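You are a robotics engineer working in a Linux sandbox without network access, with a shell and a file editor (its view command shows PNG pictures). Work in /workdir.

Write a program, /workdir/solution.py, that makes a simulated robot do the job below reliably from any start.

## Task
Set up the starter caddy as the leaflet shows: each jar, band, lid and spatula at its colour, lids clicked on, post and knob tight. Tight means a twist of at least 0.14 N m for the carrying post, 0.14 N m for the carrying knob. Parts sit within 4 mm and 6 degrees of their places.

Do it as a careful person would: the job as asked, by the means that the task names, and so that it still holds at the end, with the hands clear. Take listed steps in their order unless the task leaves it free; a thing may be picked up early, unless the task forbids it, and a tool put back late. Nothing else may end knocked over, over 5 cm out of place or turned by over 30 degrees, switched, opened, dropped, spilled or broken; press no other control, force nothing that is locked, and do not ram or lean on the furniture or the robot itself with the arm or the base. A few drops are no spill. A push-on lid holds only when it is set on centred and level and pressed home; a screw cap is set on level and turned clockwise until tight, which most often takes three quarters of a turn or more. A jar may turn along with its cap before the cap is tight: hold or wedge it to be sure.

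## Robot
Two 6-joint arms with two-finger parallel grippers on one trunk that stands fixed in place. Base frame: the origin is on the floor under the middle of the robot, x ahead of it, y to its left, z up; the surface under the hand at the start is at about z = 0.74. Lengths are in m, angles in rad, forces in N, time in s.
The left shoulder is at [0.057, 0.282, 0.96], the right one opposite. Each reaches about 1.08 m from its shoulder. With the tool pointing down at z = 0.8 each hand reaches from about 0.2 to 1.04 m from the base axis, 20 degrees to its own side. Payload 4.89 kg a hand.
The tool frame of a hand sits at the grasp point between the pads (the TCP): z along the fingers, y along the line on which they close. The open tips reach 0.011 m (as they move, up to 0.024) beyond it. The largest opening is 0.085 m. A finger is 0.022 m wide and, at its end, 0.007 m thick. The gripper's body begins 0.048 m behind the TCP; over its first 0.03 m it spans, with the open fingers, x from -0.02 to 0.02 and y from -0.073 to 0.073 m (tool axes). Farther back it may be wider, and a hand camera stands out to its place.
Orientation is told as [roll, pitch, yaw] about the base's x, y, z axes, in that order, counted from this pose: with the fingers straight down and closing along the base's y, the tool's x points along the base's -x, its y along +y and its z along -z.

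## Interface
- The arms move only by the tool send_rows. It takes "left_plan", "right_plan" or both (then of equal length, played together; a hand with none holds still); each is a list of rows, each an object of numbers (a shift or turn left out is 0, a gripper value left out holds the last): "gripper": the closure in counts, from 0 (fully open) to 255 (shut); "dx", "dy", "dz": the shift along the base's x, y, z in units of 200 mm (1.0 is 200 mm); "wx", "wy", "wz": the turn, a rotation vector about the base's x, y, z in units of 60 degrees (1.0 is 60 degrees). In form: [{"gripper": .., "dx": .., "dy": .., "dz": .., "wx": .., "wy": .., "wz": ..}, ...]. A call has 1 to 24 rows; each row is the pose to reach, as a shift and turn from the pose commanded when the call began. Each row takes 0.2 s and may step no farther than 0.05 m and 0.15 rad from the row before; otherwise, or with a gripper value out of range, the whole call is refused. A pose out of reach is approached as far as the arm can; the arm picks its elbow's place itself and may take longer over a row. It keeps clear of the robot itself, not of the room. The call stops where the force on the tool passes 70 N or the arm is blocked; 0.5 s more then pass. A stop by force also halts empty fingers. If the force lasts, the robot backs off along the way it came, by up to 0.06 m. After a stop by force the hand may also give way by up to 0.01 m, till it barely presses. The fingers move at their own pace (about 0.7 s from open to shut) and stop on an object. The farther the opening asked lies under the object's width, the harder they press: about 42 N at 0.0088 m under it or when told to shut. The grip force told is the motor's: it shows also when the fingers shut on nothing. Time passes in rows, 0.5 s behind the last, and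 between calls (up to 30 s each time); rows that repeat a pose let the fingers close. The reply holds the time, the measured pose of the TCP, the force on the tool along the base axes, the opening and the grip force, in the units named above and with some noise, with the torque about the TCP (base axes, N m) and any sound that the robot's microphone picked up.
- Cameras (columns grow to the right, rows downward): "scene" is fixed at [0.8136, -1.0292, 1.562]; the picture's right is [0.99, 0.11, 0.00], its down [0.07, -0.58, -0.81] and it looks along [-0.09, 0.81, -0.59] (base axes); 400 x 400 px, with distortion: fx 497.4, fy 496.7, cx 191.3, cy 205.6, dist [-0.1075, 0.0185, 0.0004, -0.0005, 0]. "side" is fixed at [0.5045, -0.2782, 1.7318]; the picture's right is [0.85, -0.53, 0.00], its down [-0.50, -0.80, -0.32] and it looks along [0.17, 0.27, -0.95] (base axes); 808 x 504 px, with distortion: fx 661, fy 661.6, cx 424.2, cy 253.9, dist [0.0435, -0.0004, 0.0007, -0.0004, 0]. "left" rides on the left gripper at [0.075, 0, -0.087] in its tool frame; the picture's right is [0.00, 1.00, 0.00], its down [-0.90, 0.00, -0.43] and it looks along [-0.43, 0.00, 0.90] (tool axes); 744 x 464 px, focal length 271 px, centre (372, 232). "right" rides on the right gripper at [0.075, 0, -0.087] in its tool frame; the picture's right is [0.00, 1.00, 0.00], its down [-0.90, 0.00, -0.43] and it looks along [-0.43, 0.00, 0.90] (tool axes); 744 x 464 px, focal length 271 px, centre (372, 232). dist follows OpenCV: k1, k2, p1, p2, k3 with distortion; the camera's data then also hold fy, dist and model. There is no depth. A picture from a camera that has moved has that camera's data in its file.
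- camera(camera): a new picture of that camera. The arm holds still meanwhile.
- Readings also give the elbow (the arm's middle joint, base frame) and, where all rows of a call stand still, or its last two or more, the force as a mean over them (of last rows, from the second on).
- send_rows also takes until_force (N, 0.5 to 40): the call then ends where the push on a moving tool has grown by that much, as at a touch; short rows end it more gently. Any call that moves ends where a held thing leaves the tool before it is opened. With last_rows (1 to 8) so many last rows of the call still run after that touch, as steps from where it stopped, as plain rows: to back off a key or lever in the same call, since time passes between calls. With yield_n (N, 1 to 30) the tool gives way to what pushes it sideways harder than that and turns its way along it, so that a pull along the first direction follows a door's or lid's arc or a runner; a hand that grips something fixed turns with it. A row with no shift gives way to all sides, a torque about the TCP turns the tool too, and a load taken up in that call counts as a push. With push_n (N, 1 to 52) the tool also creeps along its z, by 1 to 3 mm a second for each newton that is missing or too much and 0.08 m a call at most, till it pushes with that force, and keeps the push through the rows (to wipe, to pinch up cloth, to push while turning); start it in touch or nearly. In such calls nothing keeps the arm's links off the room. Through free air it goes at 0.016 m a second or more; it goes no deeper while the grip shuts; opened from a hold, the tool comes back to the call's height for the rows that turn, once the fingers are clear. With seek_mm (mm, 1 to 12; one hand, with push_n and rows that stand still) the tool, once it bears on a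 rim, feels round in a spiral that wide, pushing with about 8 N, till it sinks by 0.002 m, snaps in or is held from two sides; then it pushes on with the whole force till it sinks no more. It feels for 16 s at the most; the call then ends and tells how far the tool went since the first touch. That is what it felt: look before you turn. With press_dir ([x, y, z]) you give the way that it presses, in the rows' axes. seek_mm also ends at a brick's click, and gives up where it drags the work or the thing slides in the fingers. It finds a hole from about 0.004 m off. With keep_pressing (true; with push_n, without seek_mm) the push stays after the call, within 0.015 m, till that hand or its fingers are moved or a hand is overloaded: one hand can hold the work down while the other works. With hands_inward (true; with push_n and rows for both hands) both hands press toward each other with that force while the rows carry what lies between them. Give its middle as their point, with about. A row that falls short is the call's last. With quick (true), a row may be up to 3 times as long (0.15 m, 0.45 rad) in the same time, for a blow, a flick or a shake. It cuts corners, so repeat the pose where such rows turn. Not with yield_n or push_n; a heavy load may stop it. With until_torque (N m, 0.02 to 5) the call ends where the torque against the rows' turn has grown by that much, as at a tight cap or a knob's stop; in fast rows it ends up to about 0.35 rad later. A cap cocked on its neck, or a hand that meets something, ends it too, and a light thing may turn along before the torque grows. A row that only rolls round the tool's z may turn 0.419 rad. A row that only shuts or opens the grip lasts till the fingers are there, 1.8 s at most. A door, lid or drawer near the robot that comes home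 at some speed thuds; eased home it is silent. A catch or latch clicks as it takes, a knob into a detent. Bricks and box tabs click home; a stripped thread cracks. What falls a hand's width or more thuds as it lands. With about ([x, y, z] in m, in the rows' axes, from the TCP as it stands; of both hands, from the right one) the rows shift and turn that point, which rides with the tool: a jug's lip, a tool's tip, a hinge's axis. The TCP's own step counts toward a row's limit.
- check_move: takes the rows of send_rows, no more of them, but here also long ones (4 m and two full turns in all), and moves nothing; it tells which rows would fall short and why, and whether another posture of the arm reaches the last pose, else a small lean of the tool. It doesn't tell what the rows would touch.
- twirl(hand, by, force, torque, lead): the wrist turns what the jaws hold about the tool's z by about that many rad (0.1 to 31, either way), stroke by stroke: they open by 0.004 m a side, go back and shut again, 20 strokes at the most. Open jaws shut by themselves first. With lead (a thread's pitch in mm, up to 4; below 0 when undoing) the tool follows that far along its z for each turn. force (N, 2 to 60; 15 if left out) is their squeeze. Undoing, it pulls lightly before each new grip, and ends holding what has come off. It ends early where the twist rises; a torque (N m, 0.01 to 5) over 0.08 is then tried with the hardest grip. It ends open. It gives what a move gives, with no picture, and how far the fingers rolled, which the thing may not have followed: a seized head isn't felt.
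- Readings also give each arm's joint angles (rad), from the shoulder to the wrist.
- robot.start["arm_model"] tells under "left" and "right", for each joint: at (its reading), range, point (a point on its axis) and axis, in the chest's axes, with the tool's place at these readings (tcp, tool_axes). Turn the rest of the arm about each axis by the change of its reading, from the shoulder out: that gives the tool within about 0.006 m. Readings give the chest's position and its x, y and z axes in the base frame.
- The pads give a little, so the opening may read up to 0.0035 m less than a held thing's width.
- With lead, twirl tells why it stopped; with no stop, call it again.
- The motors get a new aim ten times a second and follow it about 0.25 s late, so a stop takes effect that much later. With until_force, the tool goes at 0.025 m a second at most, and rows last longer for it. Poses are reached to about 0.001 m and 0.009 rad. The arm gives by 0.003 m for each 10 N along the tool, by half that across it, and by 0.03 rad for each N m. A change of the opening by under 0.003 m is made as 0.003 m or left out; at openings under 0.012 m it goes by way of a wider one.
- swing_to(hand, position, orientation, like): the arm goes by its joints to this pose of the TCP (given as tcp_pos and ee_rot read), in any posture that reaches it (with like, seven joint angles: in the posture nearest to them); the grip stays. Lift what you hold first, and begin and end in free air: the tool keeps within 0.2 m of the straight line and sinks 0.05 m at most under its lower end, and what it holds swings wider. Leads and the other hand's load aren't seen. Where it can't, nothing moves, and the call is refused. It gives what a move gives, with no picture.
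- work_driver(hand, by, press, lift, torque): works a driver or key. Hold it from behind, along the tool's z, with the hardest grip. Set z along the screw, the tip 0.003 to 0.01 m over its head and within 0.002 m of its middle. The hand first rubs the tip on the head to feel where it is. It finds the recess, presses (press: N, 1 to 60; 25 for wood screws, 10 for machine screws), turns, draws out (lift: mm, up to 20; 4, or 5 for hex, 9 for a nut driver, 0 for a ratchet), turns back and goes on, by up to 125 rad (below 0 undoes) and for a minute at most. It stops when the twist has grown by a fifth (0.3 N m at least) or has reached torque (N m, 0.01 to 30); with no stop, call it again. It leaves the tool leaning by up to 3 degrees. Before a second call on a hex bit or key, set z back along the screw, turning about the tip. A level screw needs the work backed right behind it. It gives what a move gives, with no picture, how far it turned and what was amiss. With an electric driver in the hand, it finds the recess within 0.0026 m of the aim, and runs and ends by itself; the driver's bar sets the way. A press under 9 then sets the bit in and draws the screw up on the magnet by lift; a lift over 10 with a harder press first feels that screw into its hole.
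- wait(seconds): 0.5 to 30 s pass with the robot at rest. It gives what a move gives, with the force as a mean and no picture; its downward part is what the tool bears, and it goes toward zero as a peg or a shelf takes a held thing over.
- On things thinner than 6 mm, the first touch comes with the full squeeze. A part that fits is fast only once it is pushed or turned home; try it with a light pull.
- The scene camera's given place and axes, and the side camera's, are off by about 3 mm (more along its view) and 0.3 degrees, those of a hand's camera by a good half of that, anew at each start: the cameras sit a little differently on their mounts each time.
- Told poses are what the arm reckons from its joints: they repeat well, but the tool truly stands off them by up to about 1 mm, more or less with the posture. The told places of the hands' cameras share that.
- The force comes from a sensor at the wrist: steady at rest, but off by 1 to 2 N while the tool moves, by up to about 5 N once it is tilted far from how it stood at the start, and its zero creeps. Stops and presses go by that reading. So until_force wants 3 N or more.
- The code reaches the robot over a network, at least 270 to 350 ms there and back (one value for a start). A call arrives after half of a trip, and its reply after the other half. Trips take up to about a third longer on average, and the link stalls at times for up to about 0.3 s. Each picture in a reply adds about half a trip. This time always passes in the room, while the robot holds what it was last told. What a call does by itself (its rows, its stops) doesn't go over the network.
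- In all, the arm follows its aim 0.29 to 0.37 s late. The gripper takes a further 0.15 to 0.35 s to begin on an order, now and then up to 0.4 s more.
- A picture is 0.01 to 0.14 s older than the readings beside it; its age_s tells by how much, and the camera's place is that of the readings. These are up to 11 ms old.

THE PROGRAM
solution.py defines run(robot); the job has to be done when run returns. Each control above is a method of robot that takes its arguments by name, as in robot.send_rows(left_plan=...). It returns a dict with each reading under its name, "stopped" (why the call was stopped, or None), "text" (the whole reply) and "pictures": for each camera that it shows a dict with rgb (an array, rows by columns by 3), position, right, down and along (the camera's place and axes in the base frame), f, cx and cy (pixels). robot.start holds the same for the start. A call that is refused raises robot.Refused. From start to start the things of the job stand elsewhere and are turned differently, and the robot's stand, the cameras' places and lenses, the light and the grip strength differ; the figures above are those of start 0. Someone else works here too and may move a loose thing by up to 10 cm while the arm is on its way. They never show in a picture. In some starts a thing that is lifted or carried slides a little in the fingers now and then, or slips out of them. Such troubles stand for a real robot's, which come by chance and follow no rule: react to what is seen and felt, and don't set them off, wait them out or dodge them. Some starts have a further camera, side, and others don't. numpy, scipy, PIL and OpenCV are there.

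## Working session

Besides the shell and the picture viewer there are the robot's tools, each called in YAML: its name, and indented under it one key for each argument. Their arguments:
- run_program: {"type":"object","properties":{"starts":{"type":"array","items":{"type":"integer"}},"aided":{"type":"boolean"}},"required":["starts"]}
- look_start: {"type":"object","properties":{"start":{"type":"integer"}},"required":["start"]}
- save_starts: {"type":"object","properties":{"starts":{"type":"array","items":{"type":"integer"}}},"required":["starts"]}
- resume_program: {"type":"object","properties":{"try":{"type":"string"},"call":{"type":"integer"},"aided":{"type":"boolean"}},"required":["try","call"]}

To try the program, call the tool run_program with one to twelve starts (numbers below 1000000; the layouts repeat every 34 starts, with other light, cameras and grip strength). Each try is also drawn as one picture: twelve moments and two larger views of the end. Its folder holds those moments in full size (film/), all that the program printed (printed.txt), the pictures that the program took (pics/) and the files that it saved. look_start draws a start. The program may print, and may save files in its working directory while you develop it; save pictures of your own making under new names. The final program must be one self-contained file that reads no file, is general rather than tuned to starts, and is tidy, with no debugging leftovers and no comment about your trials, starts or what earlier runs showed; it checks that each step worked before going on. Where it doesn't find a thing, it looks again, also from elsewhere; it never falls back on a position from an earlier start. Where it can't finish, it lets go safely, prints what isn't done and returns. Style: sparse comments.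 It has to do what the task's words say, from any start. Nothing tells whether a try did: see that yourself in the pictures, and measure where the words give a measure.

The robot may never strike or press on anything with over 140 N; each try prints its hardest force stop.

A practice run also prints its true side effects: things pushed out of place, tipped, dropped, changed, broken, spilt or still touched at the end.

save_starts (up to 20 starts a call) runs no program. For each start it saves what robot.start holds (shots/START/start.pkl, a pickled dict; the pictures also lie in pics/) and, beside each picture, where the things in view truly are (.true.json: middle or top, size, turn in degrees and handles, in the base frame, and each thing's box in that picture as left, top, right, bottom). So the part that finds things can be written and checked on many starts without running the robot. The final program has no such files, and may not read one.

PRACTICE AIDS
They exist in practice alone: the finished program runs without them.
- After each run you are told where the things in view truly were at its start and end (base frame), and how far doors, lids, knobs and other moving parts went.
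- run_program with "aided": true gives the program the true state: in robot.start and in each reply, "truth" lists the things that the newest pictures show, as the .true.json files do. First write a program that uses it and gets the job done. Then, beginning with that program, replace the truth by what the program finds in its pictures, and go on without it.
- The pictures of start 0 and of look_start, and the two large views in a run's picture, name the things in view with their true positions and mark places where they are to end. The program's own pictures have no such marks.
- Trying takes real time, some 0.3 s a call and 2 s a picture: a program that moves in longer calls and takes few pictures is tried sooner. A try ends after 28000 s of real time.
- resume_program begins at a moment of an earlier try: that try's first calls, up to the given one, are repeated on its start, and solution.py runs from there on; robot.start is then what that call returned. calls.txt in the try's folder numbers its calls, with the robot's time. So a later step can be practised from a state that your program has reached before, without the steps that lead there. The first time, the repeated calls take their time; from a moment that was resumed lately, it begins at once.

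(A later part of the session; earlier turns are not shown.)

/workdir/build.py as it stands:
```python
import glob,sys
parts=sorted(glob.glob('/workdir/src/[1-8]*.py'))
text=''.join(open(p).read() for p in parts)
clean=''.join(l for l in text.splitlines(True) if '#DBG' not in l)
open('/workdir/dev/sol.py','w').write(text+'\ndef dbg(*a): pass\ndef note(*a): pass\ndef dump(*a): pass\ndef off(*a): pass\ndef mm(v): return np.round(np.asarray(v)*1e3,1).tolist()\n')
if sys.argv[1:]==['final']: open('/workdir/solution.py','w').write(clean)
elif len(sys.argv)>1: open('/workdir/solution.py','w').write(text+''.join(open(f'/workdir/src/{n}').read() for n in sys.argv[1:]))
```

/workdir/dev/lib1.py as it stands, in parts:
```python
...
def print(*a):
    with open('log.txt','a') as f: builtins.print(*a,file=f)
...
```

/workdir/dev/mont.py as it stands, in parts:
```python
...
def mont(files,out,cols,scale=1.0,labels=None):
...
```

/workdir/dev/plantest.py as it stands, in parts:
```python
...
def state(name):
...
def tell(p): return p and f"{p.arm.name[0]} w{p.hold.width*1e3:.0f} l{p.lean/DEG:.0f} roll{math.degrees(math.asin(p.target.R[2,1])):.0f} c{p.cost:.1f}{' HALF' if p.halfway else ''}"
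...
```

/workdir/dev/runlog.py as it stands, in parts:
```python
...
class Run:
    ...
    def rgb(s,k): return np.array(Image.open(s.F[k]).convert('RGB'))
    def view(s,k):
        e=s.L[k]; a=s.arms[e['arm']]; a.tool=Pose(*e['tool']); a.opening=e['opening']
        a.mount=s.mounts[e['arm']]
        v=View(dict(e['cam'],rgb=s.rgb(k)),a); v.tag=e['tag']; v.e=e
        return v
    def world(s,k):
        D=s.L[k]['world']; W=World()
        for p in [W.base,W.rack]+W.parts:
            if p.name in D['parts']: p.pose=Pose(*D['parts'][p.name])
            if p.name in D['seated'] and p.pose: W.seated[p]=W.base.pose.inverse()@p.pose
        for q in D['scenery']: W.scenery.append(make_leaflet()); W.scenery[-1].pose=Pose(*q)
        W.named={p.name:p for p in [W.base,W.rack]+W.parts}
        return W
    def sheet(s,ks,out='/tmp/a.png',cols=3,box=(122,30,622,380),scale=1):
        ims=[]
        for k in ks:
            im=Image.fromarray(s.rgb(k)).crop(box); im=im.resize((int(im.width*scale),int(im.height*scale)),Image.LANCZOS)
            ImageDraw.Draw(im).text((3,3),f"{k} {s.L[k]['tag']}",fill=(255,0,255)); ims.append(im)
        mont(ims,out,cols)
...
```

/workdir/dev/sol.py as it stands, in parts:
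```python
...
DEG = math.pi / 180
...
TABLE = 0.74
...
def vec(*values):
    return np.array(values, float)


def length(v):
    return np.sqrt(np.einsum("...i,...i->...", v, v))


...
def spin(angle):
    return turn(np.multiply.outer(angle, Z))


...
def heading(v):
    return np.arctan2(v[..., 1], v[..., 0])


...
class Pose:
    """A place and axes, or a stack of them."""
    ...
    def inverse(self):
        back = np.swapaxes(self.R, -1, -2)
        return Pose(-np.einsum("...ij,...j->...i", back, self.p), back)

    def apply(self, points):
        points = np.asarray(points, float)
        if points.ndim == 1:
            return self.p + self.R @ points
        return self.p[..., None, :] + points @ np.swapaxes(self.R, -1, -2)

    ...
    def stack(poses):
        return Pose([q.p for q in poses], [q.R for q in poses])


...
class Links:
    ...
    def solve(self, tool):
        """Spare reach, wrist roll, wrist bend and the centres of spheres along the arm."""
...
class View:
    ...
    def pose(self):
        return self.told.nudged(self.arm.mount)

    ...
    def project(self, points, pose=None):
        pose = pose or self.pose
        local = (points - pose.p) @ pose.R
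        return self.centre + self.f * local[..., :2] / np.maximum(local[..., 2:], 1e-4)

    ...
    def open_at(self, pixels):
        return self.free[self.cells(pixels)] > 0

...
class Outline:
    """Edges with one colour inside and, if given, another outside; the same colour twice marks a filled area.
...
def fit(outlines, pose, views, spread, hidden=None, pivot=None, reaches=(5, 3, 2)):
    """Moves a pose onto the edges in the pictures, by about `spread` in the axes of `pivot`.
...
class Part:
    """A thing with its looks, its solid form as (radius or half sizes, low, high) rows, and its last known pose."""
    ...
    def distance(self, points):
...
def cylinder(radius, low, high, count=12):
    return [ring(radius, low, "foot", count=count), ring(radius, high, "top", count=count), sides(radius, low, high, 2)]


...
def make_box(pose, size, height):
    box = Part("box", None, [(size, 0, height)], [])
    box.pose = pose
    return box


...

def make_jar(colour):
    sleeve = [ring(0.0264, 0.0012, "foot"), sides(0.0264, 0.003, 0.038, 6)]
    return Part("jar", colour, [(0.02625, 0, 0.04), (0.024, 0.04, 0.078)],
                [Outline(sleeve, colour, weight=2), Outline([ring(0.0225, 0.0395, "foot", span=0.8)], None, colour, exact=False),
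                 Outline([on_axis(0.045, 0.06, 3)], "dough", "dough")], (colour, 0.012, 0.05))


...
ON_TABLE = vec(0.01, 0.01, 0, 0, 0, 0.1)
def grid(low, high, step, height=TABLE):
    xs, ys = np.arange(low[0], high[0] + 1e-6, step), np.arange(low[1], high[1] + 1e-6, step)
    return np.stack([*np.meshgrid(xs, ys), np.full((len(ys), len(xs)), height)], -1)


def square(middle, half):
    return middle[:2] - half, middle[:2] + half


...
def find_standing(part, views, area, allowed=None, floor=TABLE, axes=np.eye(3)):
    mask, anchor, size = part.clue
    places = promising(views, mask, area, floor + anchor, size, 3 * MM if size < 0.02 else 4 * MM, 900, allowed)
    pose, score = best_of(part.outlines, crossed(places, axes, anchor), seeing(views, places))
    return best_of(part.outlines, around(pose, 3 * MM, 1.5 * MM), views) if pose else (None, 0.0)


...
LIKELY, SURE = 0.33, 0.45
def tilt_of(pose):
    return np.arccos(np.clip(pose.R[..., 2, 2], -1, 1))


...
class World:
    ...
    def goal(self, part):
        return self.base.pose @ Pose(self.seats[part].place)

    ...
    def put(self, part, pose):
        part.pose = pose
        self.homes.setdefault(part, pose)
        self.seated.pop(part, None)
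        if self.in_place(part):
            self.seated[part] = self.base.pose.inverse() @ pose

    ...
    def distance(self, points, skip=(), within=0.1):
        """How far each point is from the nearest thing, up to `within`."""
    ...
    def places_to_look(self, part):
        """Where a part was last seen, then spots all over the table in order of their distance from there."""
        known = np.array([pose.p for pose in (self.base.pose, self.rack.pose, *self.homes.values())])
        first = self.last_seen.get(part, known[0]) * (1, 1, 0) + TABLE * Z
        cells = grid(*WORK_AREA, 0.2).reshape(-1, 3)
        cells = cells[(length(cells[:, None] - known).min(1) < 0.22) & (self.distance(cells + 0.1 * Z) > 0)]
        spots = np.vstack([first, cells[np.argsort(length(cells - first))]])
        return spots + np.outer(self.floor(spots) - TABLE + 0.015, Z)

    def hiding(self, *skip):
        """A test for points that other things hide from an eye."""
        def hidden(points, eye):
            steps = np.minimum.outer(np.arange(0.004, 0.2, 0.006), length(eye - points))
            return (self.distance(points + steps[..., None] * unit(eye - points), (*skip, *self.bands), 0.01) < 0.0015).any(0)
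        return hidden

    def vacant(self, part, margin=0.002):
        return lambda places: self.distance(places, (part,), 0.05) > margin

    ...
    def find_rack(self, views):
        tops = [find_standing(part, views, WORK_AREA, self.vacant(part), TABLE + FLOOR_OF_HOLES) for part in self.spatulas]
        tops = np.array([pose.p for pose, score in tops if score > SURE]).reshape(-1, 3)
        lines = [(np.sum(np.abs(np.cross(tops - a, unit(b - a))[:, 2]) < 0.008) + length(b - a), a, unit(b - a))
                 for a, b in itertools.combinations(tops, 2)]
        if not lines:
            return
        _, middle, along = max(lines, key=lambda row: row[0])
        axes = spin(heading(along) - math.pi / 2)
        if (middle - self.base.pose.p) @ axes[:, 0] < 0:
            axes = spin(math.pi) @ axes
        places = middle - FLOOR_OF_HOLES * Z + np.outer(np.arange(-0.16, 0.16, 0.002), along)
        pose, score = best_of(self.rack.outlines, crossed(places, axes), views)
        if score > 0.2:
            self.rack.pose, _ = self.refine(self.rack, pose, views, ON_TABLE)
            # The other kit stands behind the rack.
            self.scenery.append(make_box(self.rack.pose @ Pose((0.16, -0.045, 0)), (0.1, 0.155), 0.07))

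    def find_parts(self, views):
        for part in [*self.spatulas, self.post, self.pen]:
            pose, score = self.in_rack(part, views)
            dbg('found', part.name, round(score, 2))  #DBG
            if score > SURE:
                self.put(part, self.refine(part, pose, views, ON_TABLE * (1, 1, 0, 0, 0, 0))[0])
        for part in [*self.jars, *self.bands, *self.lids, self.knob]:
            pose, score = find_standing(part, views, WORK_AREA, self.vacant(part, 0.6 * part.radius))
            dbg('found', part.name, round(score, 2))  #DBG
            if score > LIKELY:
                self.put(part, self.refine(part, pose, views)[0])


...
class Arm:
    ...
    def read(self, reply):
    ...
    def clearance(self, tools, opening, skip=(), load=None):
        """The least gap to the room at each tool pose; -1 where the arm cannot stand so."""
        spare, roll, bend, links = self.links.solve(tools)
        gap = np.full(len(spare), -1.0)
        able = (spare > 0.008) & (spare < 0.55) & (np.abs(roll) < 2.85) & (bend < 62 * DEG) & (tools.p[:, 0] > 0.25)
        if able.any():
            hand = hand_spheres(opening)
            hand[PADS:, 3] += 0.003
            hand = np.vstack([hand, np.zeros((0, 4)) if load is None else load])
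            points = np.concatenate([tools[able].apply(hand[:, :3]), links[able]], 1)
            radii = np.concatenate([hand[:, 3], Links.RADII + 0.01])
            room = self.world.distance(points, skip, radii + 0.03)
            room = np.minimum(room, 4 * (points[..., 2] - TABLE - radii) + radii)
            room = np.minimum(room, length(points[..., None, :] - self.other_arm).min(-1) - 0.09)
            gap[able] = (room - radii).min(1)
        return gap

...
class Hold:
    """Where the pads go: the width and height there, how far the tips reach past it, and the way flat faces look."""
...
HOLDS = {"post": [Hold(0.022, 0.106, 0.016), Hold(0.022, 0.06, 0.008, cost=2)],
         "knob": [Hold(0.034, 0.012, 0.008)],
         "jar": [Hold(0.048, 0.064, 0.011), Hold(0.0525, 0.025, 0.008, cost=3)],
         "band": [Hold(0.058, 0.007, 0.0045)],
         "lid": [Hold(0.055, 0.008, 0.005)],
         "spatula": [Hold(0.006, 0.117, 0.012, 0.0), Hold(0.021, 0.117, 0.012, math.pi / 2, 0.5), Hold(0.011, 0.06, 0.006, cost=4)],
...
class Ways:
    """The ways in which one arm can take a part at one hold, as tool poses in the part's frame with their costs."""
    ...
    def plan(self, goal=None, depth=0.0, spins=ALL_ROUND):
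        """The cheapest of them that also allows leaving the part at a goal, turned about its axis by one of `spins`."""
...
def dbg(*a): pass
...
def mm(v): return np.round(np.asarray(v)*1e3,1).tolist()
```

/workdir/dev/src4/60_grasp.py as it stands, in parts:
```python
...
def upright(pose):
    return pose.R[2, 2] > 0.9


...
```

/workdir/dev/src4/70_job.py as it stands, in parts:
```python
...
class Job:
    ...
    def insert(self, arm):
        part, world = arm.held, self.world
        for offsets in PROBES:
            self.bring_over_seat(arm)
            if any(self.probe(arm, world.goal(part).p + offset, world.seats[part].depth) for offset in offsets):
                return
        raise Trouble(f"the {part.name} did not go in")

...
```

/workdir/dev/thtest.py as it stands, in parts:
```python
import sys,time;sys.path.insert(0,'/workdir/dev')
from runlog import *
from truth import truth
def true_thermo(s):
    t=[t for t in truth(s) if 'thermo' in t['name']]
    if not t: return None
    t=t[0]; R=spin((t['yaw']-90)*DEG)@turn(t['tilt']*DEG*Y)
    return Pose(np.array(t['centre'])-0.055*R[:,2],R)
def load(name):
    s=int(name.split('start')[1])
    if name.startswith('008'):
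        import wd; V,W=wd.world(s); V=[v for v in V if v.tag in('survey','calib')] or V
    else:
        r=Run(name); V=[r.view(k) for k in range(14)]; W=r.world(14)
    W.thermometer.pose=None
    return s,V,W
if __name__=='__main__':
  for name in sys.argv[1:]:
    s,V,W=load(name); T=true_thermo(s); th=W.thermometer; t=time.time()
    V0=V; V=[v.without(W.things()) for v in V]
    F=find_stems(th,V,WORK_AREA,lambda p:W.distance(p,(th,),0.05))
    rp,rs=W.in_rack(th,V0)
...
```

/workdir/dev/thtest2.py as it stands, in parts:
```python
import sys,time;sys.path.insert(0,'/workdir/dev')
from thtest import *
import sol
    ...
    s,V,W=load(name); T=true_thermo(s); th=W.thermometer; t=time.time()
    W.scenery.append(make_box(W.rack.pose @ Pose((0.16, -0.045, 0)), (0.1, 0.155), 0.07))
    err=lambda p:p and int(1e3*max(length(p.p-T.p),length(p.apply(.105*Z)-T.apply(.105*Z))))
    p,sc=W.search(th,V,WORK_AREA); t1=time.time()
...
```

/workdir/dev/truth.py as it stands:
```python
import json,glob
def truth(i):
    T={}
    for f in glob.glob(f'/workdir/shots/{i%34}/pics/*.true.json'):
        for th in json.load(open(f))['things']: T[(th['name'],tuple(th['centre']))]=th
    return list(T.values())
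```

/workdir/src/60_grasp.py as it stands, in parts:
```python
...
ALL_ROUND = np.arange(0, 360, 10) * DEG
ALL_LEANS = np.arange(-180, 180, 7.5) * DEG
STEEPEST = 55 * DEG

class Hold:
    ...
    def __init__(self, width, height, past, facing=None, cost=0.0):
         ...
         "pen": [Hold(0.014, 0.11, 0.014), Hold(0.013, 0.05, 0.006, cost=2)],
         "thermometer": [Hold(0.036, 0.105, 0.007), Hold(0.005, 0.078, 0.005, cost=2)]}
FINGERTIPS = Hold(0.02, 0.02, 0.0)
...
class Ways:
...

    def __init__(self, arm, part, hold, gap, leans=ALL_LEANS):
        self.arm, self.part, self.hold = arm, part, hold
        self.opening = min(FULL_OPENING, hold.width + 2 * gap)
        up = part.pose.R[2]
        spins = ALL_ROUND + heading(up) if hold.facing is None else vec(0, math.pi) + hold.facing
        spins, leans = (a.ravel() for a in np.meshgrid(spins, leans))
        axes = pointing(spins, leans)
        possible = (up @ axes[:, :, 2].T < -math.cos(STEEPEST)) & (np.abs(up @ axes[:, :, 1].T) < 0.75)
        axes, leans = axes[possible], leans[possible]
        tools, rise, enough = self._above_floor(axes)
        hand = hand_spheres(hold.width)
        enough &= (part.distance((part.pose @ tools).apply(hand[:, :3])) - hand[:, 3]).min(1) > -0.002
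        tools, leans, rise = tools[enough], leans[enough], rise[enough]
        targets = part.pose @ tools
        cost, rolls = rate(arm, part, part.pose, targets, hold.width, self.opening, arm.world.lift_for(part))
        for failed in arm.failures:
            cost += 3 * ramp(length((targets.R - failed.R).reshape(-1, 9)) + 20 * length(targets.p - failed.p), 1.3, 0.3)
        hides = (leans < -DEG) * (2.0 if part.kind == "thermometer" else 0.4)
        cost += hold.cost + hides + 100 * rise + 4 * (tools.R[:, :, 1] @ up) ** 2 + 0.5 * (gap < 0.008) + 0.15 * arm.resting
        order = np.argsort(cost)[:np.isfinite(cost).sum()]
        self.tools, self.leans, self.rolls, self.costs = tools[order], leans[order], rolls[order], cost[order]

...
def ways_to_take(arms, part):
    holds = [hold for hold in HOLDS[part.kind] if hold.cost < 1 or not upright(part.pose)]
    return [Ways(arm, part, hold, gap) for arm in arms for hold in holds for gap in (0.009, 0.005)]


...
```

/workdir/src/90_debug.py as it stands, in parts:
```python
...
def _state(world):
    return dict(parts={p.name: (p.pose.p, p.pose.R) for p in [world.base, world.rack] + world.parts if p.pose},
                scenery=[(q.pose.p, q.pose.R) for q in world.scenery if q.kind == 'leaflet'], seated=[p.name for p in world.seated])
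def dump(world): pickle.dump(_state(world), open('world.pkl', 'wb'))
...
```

View /tmp/a.png

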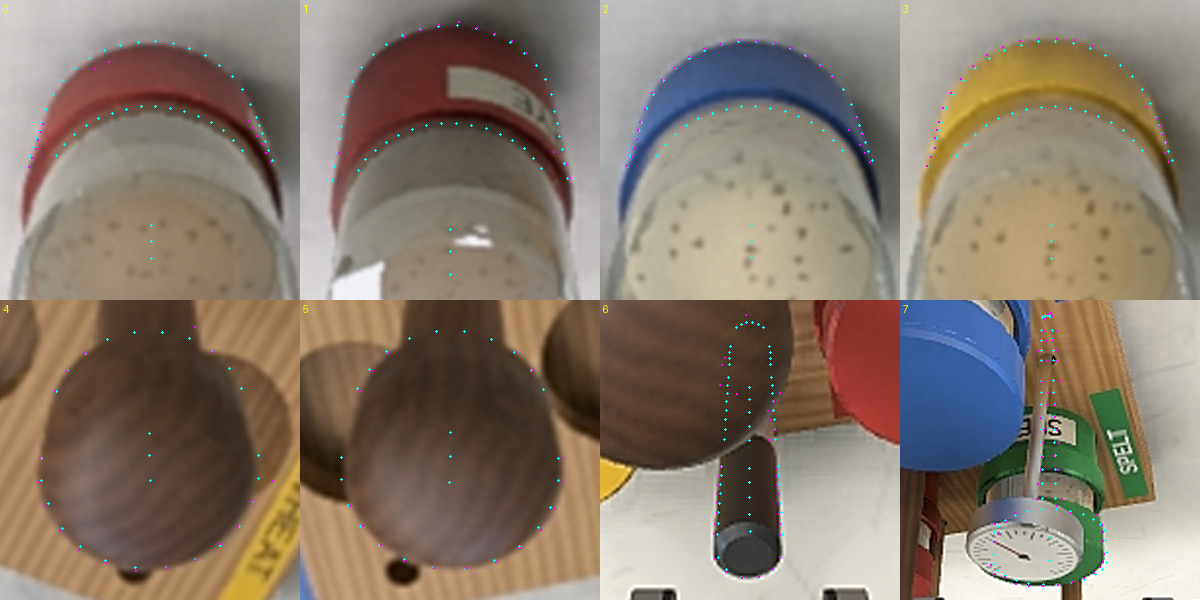

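```bash
cd /workdir && grep -v "cand" runs/015_start37/log.txt | grep -B1 -A2 "leant\|meet" | cut -c1-260; grep -n "leant\|meet" runs/015_start37/calls.txt | cut -c1-400 | head; tail -3 runs/015_start37/calls.txt | cut -c1-300; cat runs/015_start37/printed.txt | tail
```

```text
  locate blue jar [600.0, 380.0, 755.0] [161, 162, 163] 0.0 None
    ! 1663 left ['the left forearm leant on something, up to 24 N', 'stops so far: 1', 'stopped in row 11 (left hand): the arm was blocked; the commanded pose is now the measured one']
  LOOKS SKIPPED 1
  locate blue jar [800.0, 380.0, 755.0] [164, 165] 0.0 None
--
  locate blue jar [200.0, 180.0, 755.0] [172, 173, 174] 0.05 [64.7, 329.1, 751.4]
    ! 1741 left ['the left wrist leant on something, up to 52 N', 'stops so far: 2', 'stopped in row 15 (left hand): the arm was blocked (hand on something outside); the commanded pose is now the ']
  LOOKS SKIPPED 1
  locate blue jar [600.0, 580.0, 755.0] [175, 176] 0.0 None
--
  locate green jar [800.0, 180.0, 755.0] [198, 199, 200] 0.0 None
    ! 1873 left ['left hand out of reach, approached as far as the arm can: row 15 (row 15: the arm would meet the other arm; sh', 'stops so far: 2']
    ! 1874 left ['left hand out of reach, approached as far as the arm can: row 1 (row 1: the arm would meet the other arm; shor', 'stops so far: 2']
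  LOOKS SKIPPED 1
  locate green jar [400.0, -220.0, 755.0] [201, 202] 0.0 None
--
  locate green jar [400.0, 380.0, 755.0] [215, 216, 217] 0.0 None
    ! 1974 left ['the left forearm leant on something, up to 133 N', 'hardest press of base, trunk or arm so far: 47 N', 'stops so far: 3', 'stopped in row 14 (left hand): the arm was blocked (forearm on something outside); the commanded pose is now t']
  LOOKS SKIPPED 1
  locate green jar [800.0, 380.0, 755.0] [218, 219] 0.0 None
--
  locate green jar [800.0, -420.0, 755.0] [226, 227, 228] 0.0 None
    ! 2050 left ['the left wrist leant on something, up to 47 N', 'hardest press of base, trunk or arm so far: 47 N', 'stops so far: 4', 'stopped in row 15 (left hand): the arm was blocked (hand on something outside); the commanded pose is now the ']
  LOOKS SKIPPED 1
  locate green jar [600.0, 580.0, 755.0] [229, 230] 0.0 None
836 2052.8 s send_rows
837 2053.2 s camera
838 2057.2 s send_rows
Not done: the blue jar (the blue jar was not found).
Not done: the green jar (the green jar was not found).
Not done: the thermometer (no hand can take the thermometer).
```

View /workdir/runs/015_start37/film.png

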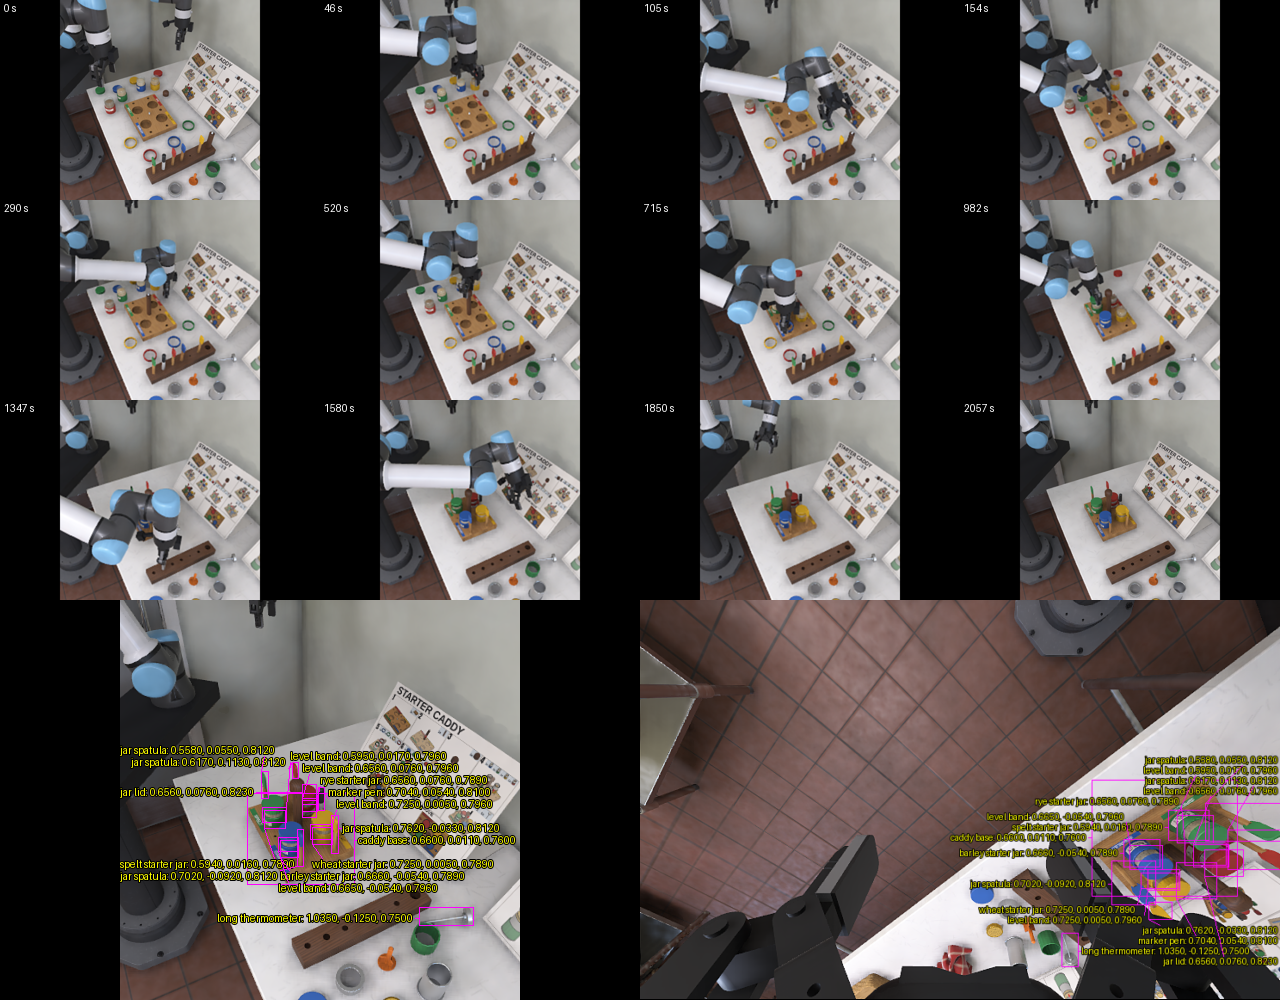

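```bash
cd /workdir
cat > dev/mosaic.py <<'EOF'
import sys;sys.path.insert(0,'/workdir/dev')
from thtest import *
def mosaic(name,step=0.0025):
    s,V,W=load(name); F=W.rack.pose
    cells=grid((-0.9,-0.45),(0.5,0.6),step,0.0)[::-1]; P=F.apply(cells.reshape(-1,3)).reshape(cells.shape)
    best=np.full(P.shape[:2],9.0); im=np.zeros(P.shape[:2]+(3,),np.uint8)
    for v in V:
        px=v.project(P); ok=v.open_at(px)&(((P-v.pose.p)@v.pose.R[:,2])>0.05); d=length((P-v.pose.p)[...,:2])/(v.pose.p[2]-TABLE)
        m=ok&(d<best); best[m]=d[m]; im[m]=v.rgb[v.cells(px)][m]
    f=lambda p:(lambda q:(int((q[0]+0.9)/step),int((0.6-q[1])/step)))(F.inverse().apply(np.array(p,float)))
    out=[]
    for q in W.scenery:
        C=q.pose.apply(np.array([(-.21,-.1515,0),(.21,-.1515,0),(.21,.1515,0),(-.21,.1515,0)]))
        cv2.polylines(im,[np.array([f(c) for c in C])],True,(255,0,255),1); out.append(np.round(F.inverse().apply(C)[:,1],3).tolist())
    for p in W.parts+[W.base]:
        if p.pose: cv2.circle(im,f(p.pose.p),2,(0,255,255),-1)
    for y in (0.282,-0.282): cv2.circle(im,f((0.057,y,0)),4,(255,0,0),-1)
    for y in (0.3,0.4,0.5): cv2.line(im,(0,int((0.6-y)/step)),(30,int((0.6-y)/step)),(255,255,0))
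    print(name,round(heading(F.R[:,1])/DEG),out)
    return Image.fromarray(im)
if __name__=='__main__': mont([mosaic(n) for n in sys.argv[1:]],'/tmp/a.png',3)
EOF
rm -f /tmp/a.png; python dev/mosaic.py 013_start35 013_start37 013_start38 013_start43 013_start48 013_start54
```

```text
013_start35 45 [[0.229, 0.229, 0.381, 0.38], [0.238, 0.249, 0.4, 0.39]]
013_start37 45 [[0.202, 0.227, 0.378, 0.354], [0.236, 0.242, 0.394, 0.388]]
013_start38 42 [[0.144, 0.179, 0.33, 0.295], [0.197, 0.222, 0.373, 0.349]]
013_start43 44 [[0.174, 0.18, 0.332, 0.326], [0.187, 0.2, 0.352, 0.338]]
013_start48 44 [[0.222, 0.187, 0.338, 0.373], [0.227, 0.236, 0.387, 0.378]]
013_start54 42 [[0.215, 0.245, 0.396, 0.366], [0.254, 0.272, 0.423, 0.406]]
```

View /tmp/a.png

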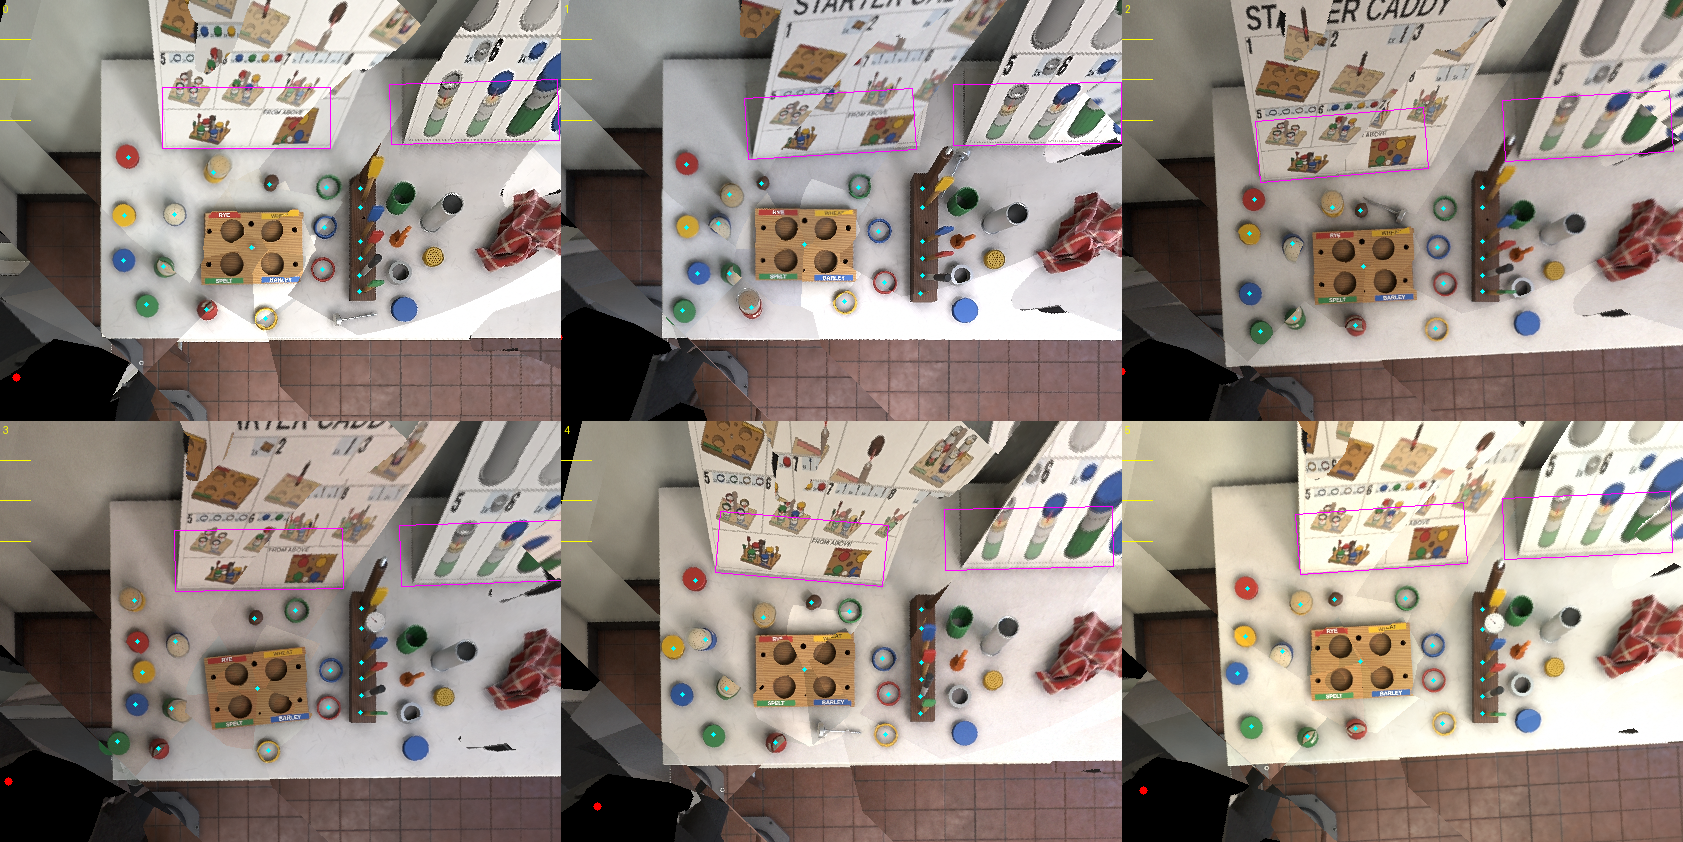

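```bash
cd /workdir && python - <<'EOF'
def sub(path, old, new, count=1):
    s=open(path).read(); assert s.count(old)>=1, (path, old); open(path,'w').write(s.replace(old,new,count))
sub('src/40_world.py', """            # The other kit stands behind the rack.
            self.scenery.append(make_box(self.rack.pose @ Pose((0.16, -0.045, 0)), (0.1, 0.155), 0.07))
""", """            self.fence_off()

    def fence_off(self):
        \"\"\"Keeps the arms off the other kit behind the rack, and off the wall behind the leaflet.\"\"\"
        rack = self.rack.pose
        back = rack.inverse().apply(self.scenery[0].pose.apply(0.1515 * Y))[1]
        self.scenery += [make_box(rack @ Pose((0.16, -0.045, 0)), (0.1, 0.155), 0.07),
                         make_box(rack @ Pose((back + math.copysign(0.55, back)) * Y), (1.5, 0.5), 1.5)]
""")
sub('src/40_world.py', "cells = cells[(length(cells[:, None] - known).min(1) < 0.22) & (self.distance(cells + 0.1 * Z) > 0)]",
    "cells = cells[(length(cells[:, None] - known).min(1) < 0.15) & (self.distance(cells + 0.1 * Z, self.parts) > 0)]")
sub('src/50_arm.py', """        able = (spare > 0.008) & (spare < 0.55) & (np.abs(roll) < 2.85) & (bend < 62 * DEG) & (tools.p[:, 0] > 0.25)
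""", """        able = (spare > 0.008) & (spare < 0.55) & (np.abs(roll) < 2.85) & (bend < 62 * DEG)
        able &= (tools.p[:, 0] > 0.25) & (self.links.side * tools.p[:, 1] > 0.08 - 0.7 * tools.p[:, 0])
""")
sub('dev/plantest.py', "    W.scenery.append(make_box(W.rack.pose @ Pose((0.16, -0.045, 0)), (0.1, 0.155), 0.07))\n", "    W.fence_off()\n")
sub('dev/thtest2.py', "    W.scenery.append(make_box(W.rack.pose @ Pose((0.16, -0.045, 0)), (0.1, 0.155), 0.07))\n", "    W.fence_off()\n")
EOF
python build.py; cat > /tmp/t.py <<'EOF'
import sys;sys.path.insert(0,'/workdir/dev')
from plantest import *
import sol
W,arms=state('015_start37')
for p in W.parts[:-1]: W.put(p,W.goal(p))
th=W.thermometer; print(mm(th.pose.p),mm(th.pose.apply(.105*Z)), mm(W.rack.pose.inverse().apply(th.pose.apply(np.outer((0,.105),Z)))))
full=list(W.scenery)
for name,sc in (('all',full),('no kit',full[:2]+full[3:]),('no leaflet2',full[:1]+full[2:]),('none',[])):
    W.scenery=sc
    for hold in HOLDS['thermometer']+[Hold(0.005,0.06,0.004),Hold(0.005,0.045,0.004),Hold(0.005,0.03,0.003)]:
        w=Ways(arms[1],th,hold,0.005); print(name,hold.height,len(w.costs),tell(w.plan()))
r=Run('015_start37'); r.sheet([14,15,16,17,18],cols=3)
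EOF
rm -f /tmp/a.png; python /tmp/t.py; grep -A12 guess runs/015_start37/log.txt | grep -v cand | head -5
```

```text
[984.3, -144.5, 741.4] [1081.1, -107.3, 757.8] [[48.2, 107.1, 1.4], [90.2, 201.9, 17.8]]
all 0.105 0 None
all 0.078 0 None
all 0.06 0 None
all 0.045 0 None
all 0.03 0 None
no kit 0.105 0 None
no kit 0.078 2 r w5 l120 roll20 c6.4
no kit 0.06 2 r w5 l112 roll10 c2.2
no kit 0.045 2 r w5 l105 roll10 c2.4
no kit 0.03 0 None
no leaflet2 0.105 0 None
no leaflet2 0.078 0 None
no leaflet2 0.06 0 None
no leaflet2 0.045 0 None
no leaflet2 0.03 0 None
none 0.105 0 None
none 0.078 2 r w5 l120 roll20 c6.4
none 0.06 2 r w5 l112 roll10 c2.2
none 0.045 2 r w5 l105 roll10 c2.4
none 0.03 0 None
guess thermometer 0.62 [984.4, -146.9, 741.1]
  locate thermometer [1034.6, -126.1, 755.0] [14, 15, 16] 0.79 [984.0, -144.8, 741.0]
```

View /tmp/a.png

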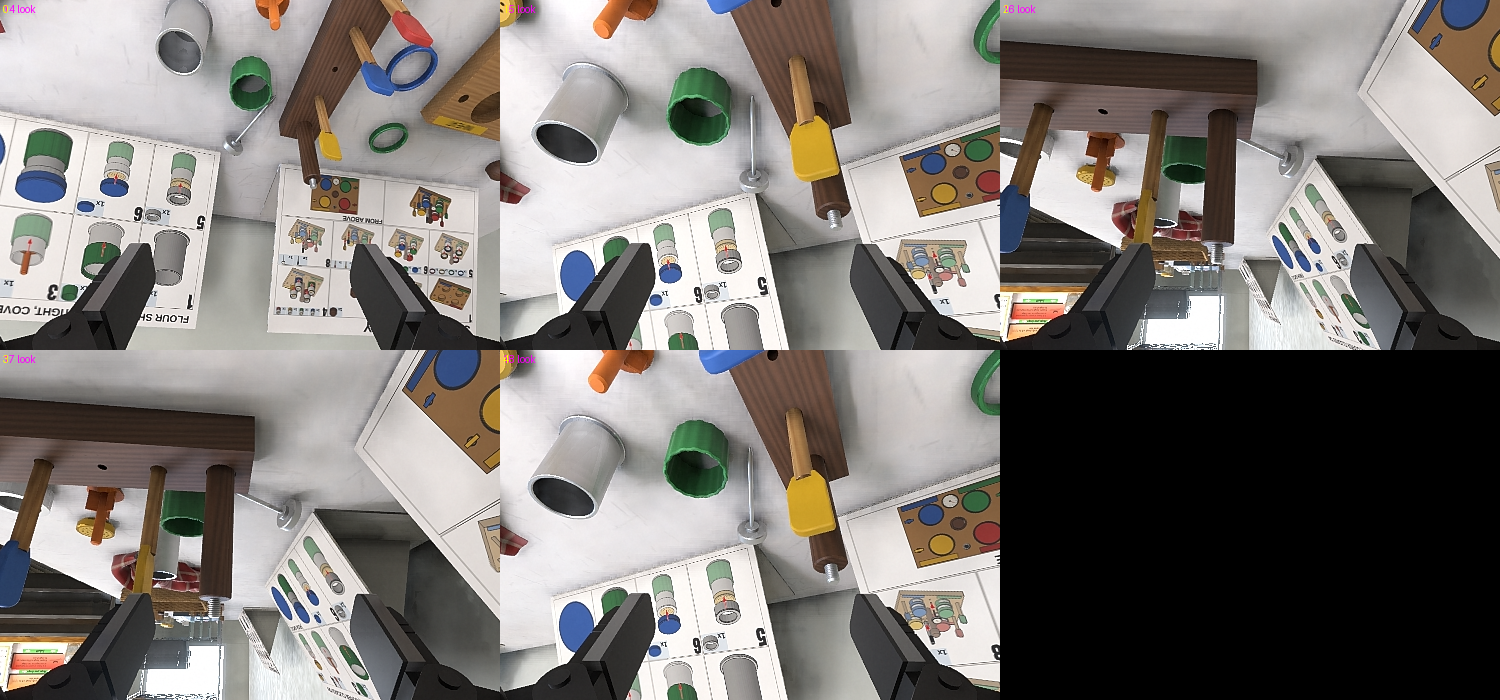

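```bash
cd /workdir && cat > /tmp/t.py <<'EOF'
import sys;sys.path.insert(0,'/workdir/dev')
from thtest import *
def cup(r,h): return Part("cup",None,[(r,0,h)],[Outline(cylinder(r,0.001,h-0.001),"green")],("green",h/2,2*r))
r=Run('015_start37'); W=r.world(19); V=[r.view(k) for k in range(19)]
c=W.rack.pose.apply(vec(0.1,0.09,0)); res=[]
for R in (0.022,0.024,0.026,0.028):
  for h in (0.036,0.04,0.044,0.048,0.052,0.056):
    p=cup(R,h); pose,sc=find_standing(p,V,square(c,0.06)); pose,q=fit(p.outlines,pose,V,ON_TABLE*(1,1,0,0,0,0),W.hiding())
    res.append((round(q,2),round(sc,2),R,h,mm(W.rack.pose.inverse().apply(pose.p))))
for x in sorted(res)[-5:]: print(x)
_,_,R,h,_=max(res); p=cup(R,h)
for n in '013_start35 013_start38 013_start43 013_start48 013_start54 013_start56 013_start58 013_start61 013_start65 013_start66 013_start68 008_start11 008_start15 008_start17 008_start28 008_start29 008_start42 008_start7'.split():
    s,V,W=load(n); c=W.rack.pose.apply(vec(0.12,0.0,0)); pose,sc=find_standing(p,V,square(c,0.16),W.vacant(p)); T=true_thermo(s)
    print(n,round(sc,2),mm(W.rack.pose.inverse().apply(pose.p))[:2],round(heading(W.rack.pose.R[:,1])/DEG), 'thermo',mm(W.rack.pose.inverse().apply(T.apply(np.outer((0,.105),Z)))[:,:2]))
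EOF
python /tmp/t.py; cat > /tmp/t2.py <<'EOF'
import sys;sys.path.insert(0,'/workdir/dev')
from thtest import *
for s in range(34):
    T=true_thermo(s); t=truth(s); sp=[x for x in t if 'spatula' in x['name']]; b=[x for x in t if 'base' in x['name']]
    if T is None: print(s,'unseen'); continue
    C=np.array([x['centre'] for x in sp]); yaw=sp[0]['yaw']; F=Pose(C.mean(0),spin(yaw*DEG))
    if (F.p-b[0]['centre'])@F.R[:,0]<0: F=Pose(F.p,spin(yaw*DEG+math.pi))
    print(s,yaw,round(tilt_of(T)/DEG),mm(F.inverse().apply(T.apply(np.outer((0,.105),Z)))[:,:2]))
EOF
python /tmp/t2.py
```

```text
(np.float64(0.53), np.float64(0.57), 0.024, 0.044, [87.4, 85.7, 0.0])
(np.float64(0.56), np.float64(0.62), 0.026, 0.036, [89.6, 86.5, 0.0])
(np.float64(0.59), np.float64(0.5), 0.026, 0.044, [89.3, 86.2, 0.0])
(np.float64(0.65), np.float64(0.53), 0.028, 0.036, [90.6, 88.4, 0.0])
(np.float64(0.76), np.float64(0.66), 0.026, 0.04, [89.6, 86.8, 0.0])
013_start35 0.6 [89.6, 90.5] 45 thermo [[41.9, -183.5], [-60.5, -199.7]]
013_start38 0.41 [78.8, 53.5] 42 thermo [[-298.9, 107.5], [-207.5, 58.6]]
013_start43 0.6 [116.6, 44.5] 44 thermo [[-1.6, 40.7], [-1.7, 35.2]]
013_start48 0.56 [86.8, 82.7] 44 thermo [[-150.0, -176.6], [-253.2, -167.1]]
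013_start54 0.43 [80.6, 111.8] 42 thermo [[-0.6, 40.4], [-0.6, 34.9]]
013_start56 0.5 [80.3, 101.9] 42 thermo [[-226.9, -120.3], [-289.1, -203.4]]
013_start58 0.55 [105.1, 96.9] 47 thermo [[-284.6, -94.4], [-201.2, -156.1]]
013_start61 0.55 [82.0, 102.5] 43 thermo [[44.0, 267.9], [-56.0, 240.6]]
013_start65 0.47 [83.8, 77.7] 47 thermo [[-102.6, -208.0], [1.1, -209.7]]
013_start66 0.55 [82.6, 74.8] 2 thermo [[-69.0, -20.2], [-72.6, -123.8]]
013_start68 0.51 [90.8, 89.5] 45 thermo [[53.7, -191.1], [-44.3, -157.2]]
008_start11 0.59 [83.5, 164.1] 2 thermo [[-174.0, 218.1], [-272.8, 249.4]]
008_start15 0.64 [92.0, 102.9] 49 thermo [[-8.4, 336.4], [49.7, 250.5]]
008_start17 0.54 [89.5, 52.9] 43 thermo [[-183.7, 48.2], [-215.0, 147.1]]
008_start28 0.64 [110.3, 124.6] 46 thermo [[-91.8, 209.9], [-184.2, 160.3]]
008_start29 0.66 [105.5, 97.2] -1 thermo [[-1.4, 39.0], [-1.4, 33.5]]
008_start42 0.63 [102.1, 94.2] 47 thermo [[-31.9, 221.3], [71.8, 220.5]]
008_start7 0.54 [108.6, 51.4] 47 thermo [[40.1, -205.5], [-61.0, -228.3]]
0 -45.0 81 [[54.5, -165.8], [-43.5, -132.1]]
1 -45.0 81 [[41.6, -159.1], [-60.8, -175.3]]
2 -41.0 3 [[-1.5, 64.5], [-1.5, 59.0]]
3 -45.0 81 [[48.3, 133.9], [90.4, 228.6]]
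4 -48.0 81 [[-298.0, 131.2], [-206.4, 82.5]]
5 -47.0 81 [[18.5, 320.2], [-48.2, 240.7]]
6 -90.0 3 [[-2.0, 64.9], [-2.0, 59.4]]
7 -43.0 81 [[40.5, -180.5], [-60.5, -203.8]]
8 -42.0 81 [[-30.4, 247.9], [73.3, 246.1]]
9 -46.0 3 [[-2.1, 64.7], [-2.1, 59.2]]
10 -47.0 3 [[-2.1, 64.4], [-2.1, 58.9]]
11 -88.0 81 [[-172.6, 245.2], [-271.2, 277.2]]
12 -91.0 3 [[-1.8, 65.9], [-1.8, 60.4]]
13 -46.0 3 [[-2.3, 65.6], [-2.3, 60.1]]
14 -46.0 81 [[-148.6, -152.7], [-251.9, -143.7]]
15 -41.0 81 [[-8.2, 362.1], [49.8, 276.1]]
16 -49.0 81 [[42.9, -88.9], [16.1, -189.0]]
17 -47.0 81 [[-185.7, 73.6], [-217.7, 172.2]]
18 -43.0 81 [[17.4, 233.7], [118.1, 208.7]]
19 -45.0 81 [[-41.6, 216.0], [40.2, 279.8]]
20 -48.0 3 [[-1.9, 65.4], [-1.9, 60.0]]
21 -43.0 3 [[-1.9, 65.7], [-1.9, 60.2]]
22 -48.0 81 [[-226.6, -95.5], [-289.0, -178.4]]
23 -44.0 3 [[-1.7, 65.1], [-1.7, 59.6]]
24 -42.0 81 [[-284.7, -66.9], [-201.9, -129.3]]
25 -50.0 81 [[-40.4, 211.5], [59.7, 238.3]]
26 -45.0 81 [[-7.3, -199.0], [-107.5, -172.1]]
27 -47.0 81 [[44.3, 292.7], [-55.8, 265.9]]
28 -44.0 87 [[-90.3, 236.5], [-182.9, 187.3]]
29 -92.0 3 [[-2.4, 65.3], [-2.4, 59.8]]
30 -47.0 3 [[-2.3, 64.9], [-2.3, 59.4]]
31 -43.0 81 [[-102.5, -183.5], [1.2, -185.3]]
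32 -88.0 81 [[-68.4, 4.7], [-72.0, -98.9]]
33 -45.0 81 [[12.3, 301.2], [-90.1, 285.0]]
```

```bash
cd /workdir && python - <<'EOF'
def sub(path, old, new, count=1):
    s=open(path).read(); assert s.count(old)>=1, (path, old); open(path,'w').write(s.replace(old,new,count))
s=open('src/40_world.py').read()
a=s.index("    def fence_off(self)"); b=s.index("    def find_parts(")
s=s[:a]+'''    def fence_off(self, views):
        """Keeps the arms off the wall behind the leaflet and off the other kit, a row of things that ends in a green cup."""
        rack, cup = self.rack.pose, make_cup()
        cup.pose, score = find_standing(cup, views, square(rack.apply((0.12, 0.1, 0)), 0.085))
        end = rack.inverse().apply(cup.pose.p)[1] - 0.02 if score > LIKELY else 0.17
        back = rack.inverse().apply(self.scenery[0].pose.apply(0.1515 * Y))[1]
        self.scenery += [make_box(rack @ Pose((back + math.copysign(0.55, back)) * Y), (1.5, 0.5), 1.5),
                         make_box(rack @ Pose((0.16, (end - 0.2) / 2, 0)), (0.1, (end + 0.2) / 2), 0.07)] + [cup] * int(score > LIKELY)
        dbg('cup', round(score, 2), round(end, 3))  #DBG

'''+s[b:]
s=s.replace("self.fence_off()","self.fence_off(views)")
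open('src/40_world.py','w').write(s)
sub('src/30_parts.py', "def make_jar(", '''def make_cup():
    return Part("cup", None, [(0.026, 0, 0.04)], [Outline(cylinder(0.0255, 0.001, 0.039), "green")], ("green", 0.02, 0.05))


def make_jar(''')
sub('src/90_debug.py', "seated=[p.name for p in world.seated])", "seated=[p.name for p in world.seated],\n                boxes=[(q.pose.p, q.pose.R, q.solids) for q in world.scenery if q.kind != 'leaflet'])")
sub('dev/runlog.py', "        W.named=", "        for p,R,sol_ in D.get('boxes',()): W.scenery.append(Part('box',None,sol_,[])); W.scenery[-1].pose=Pose(p,R)\n        W.named=")
sub('dev/plantest.py', "    W.fence_off()\n", """    if 'boxes' in D:
        for p,R,so in D['boxes']: W.scenery.append(Part('box',None,so,[])); W.scenery[-1].pose=Pose(p,R)
    else: W.fence_off(load(name)[1])
""")
sub('dev/thtest2.py', "W.fence_off()", "W.fence_off(V)")
EOF
python build.py; cat > /tmp/t.py <<'EOF'
import sys;sys.path.insert(0,'/workdir/dev')
from plantest import *
import sol
W,arms=state('015_start37')
for p in W.parts[:-1]: W.put(p,W.goal(p))
th=W.thermometer
for fine in (1,2):
    sol.ALL_ROUND=np.arange(0,360,10/fine)*DEG
    for hold in HOLDS['thermometer']+[Hold(0.005,0.088,0.005),Hold(0.005,0.068,0.005),Hold(0.005,0.06,0.004),Hold(0.005,0.045,0.004)]:
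        w=Ways(arms[1],th,hold,0.005,np.arange(-180,180,7.5/fine)*DEG); p=w.plan()
        print(fine,hold.height,len(w.costs),tell(p), p and (mm(arms[1].clearance(Pose.stack([p.target]),p.opening,(th,))), mm(arms[1].links.solve(p.target)[0])))
EOF
python /tmp/t.py
```

```text
1 0.105 0 None None
1 0.078 0 None None
1 0.088 0 None None
1 0.068 2 r w5 l112 roll-0 c3.3 ([3.1], 17.3)
1 0.06 0 None None
1 0.045 0 None None
2 0.105 0 None None
2 0.078 7 r w5 l116 roll-0 c4.2 ([7.7], 17.6)
2 0.088 0 None None
2 0.068 7 r w5 l112 roll5 c2.4 ([6.7], 16.2)
2 0.06 2 r w5 l109 roll-0 c3.7 ([2.0], 14.3)
2 0.045 0 None None
```

```bash
cd /workdir && python - <<'EOF'
def sub(path, old, new, count=1):
    s=open(path).read(); assert s.count(old)>=1, (path, old); open(path,'w').write(s.replace(old,new,count))
sub('src/60_grasp.py', "ALL_LEANS = np.arange(-180, 180, 7.5) * DEG\n", "")
sub('src/60_grasp.py', "def __init__(self, arm, part, hold, gap, leans=ALL_LEANS):", "def __init__(self, arm, part, hold, gap, leans):")
sub('src/60_grasp.py', """    return [Ways(arm, part, hold, gap) for arm in arms for hold in holds for gap in (0.009, 0.005)]""",
"""    leans = np.arange(-180, 180, 7.5 if upright(part.pose) else 3.75) * DEG
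    return [Ways(arm, part, hold, gap, leans) for arm in arms for hold in holds for gap in (0.009, 0.005)]""")
sub('src/60_grasp.py', "Hold(0.005, 0.078, 0.005, cost=2)]}", "Hold(0.005, 0.078, 0.005, cost=2), Hold(0.005, 0.066, 0.005, cost=3)]}")
EOF
python build.py; (timeout 570 python dev/plantest.py t 015_start37 013_start35 013_start38 013_start48 013_start56 013_start58 013_start61 013_start65 > /tmp/p1.txt 2>&1 &) ; timeout 560 python dev/plantest.py t 013_start66 013_start68 008_start11 008_start15 008_start17 008_start28 008_start42 008_start7 008_start3; sleep 5; cat /tmp/p1.txt
```

```text
013_start66 1.2 the:l w36 l49 roll10 c4.0
013_start68 0.6 the:r w36 l41 roll-30 c5.7
008_start11 0.6 the:l w36 l41 roll-20 c4.5
008_start15 0.4 the:r w36 l45 roll20 c5.6
008_start17 33.4 the:l w36 l82 roll-0 c4.7 HALF | the:l w36 l38 roll-0 c2.6
008_start28 42.9 the:r w36 l79 roll10 c5.5 HALF | the:l w36 l45 roll-0 c2.4
008_start42 33.9 the:r w5 l98 roll30 c11.2 HALF | the:r w36 l45 roll-0 c2.4
008_start7 1.3 the:r w36 l41 roll-0 c2.9
008_start3 28.7 the:r w5 l116 roll-0 c9.0 HALF | the:l w36 l41 roll-0 c2.4
015_start37 27.5 the:r w5 l116 roll-0 c9.2 HALF | the:l w36 l41 roll-0 c2.4
013_start35 1.5 the:r w36 l41 roll-0 c2.8
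013_start38 45.6 the:r w36 l38 roll-20 c6.1
013_start48 2.3 the:r w36 l52 roll-0 c2.9
013_start56 1.4 the:l w36 l45 roll-0 c3.3
013_start58 2.3 the:l w36 l41 roll-0 c2.4
013_start61 0.4 the:l w36 l52 roll-10 c3.5
013_start65 0.9 the:r w36 l52 roll10 c3.3
```

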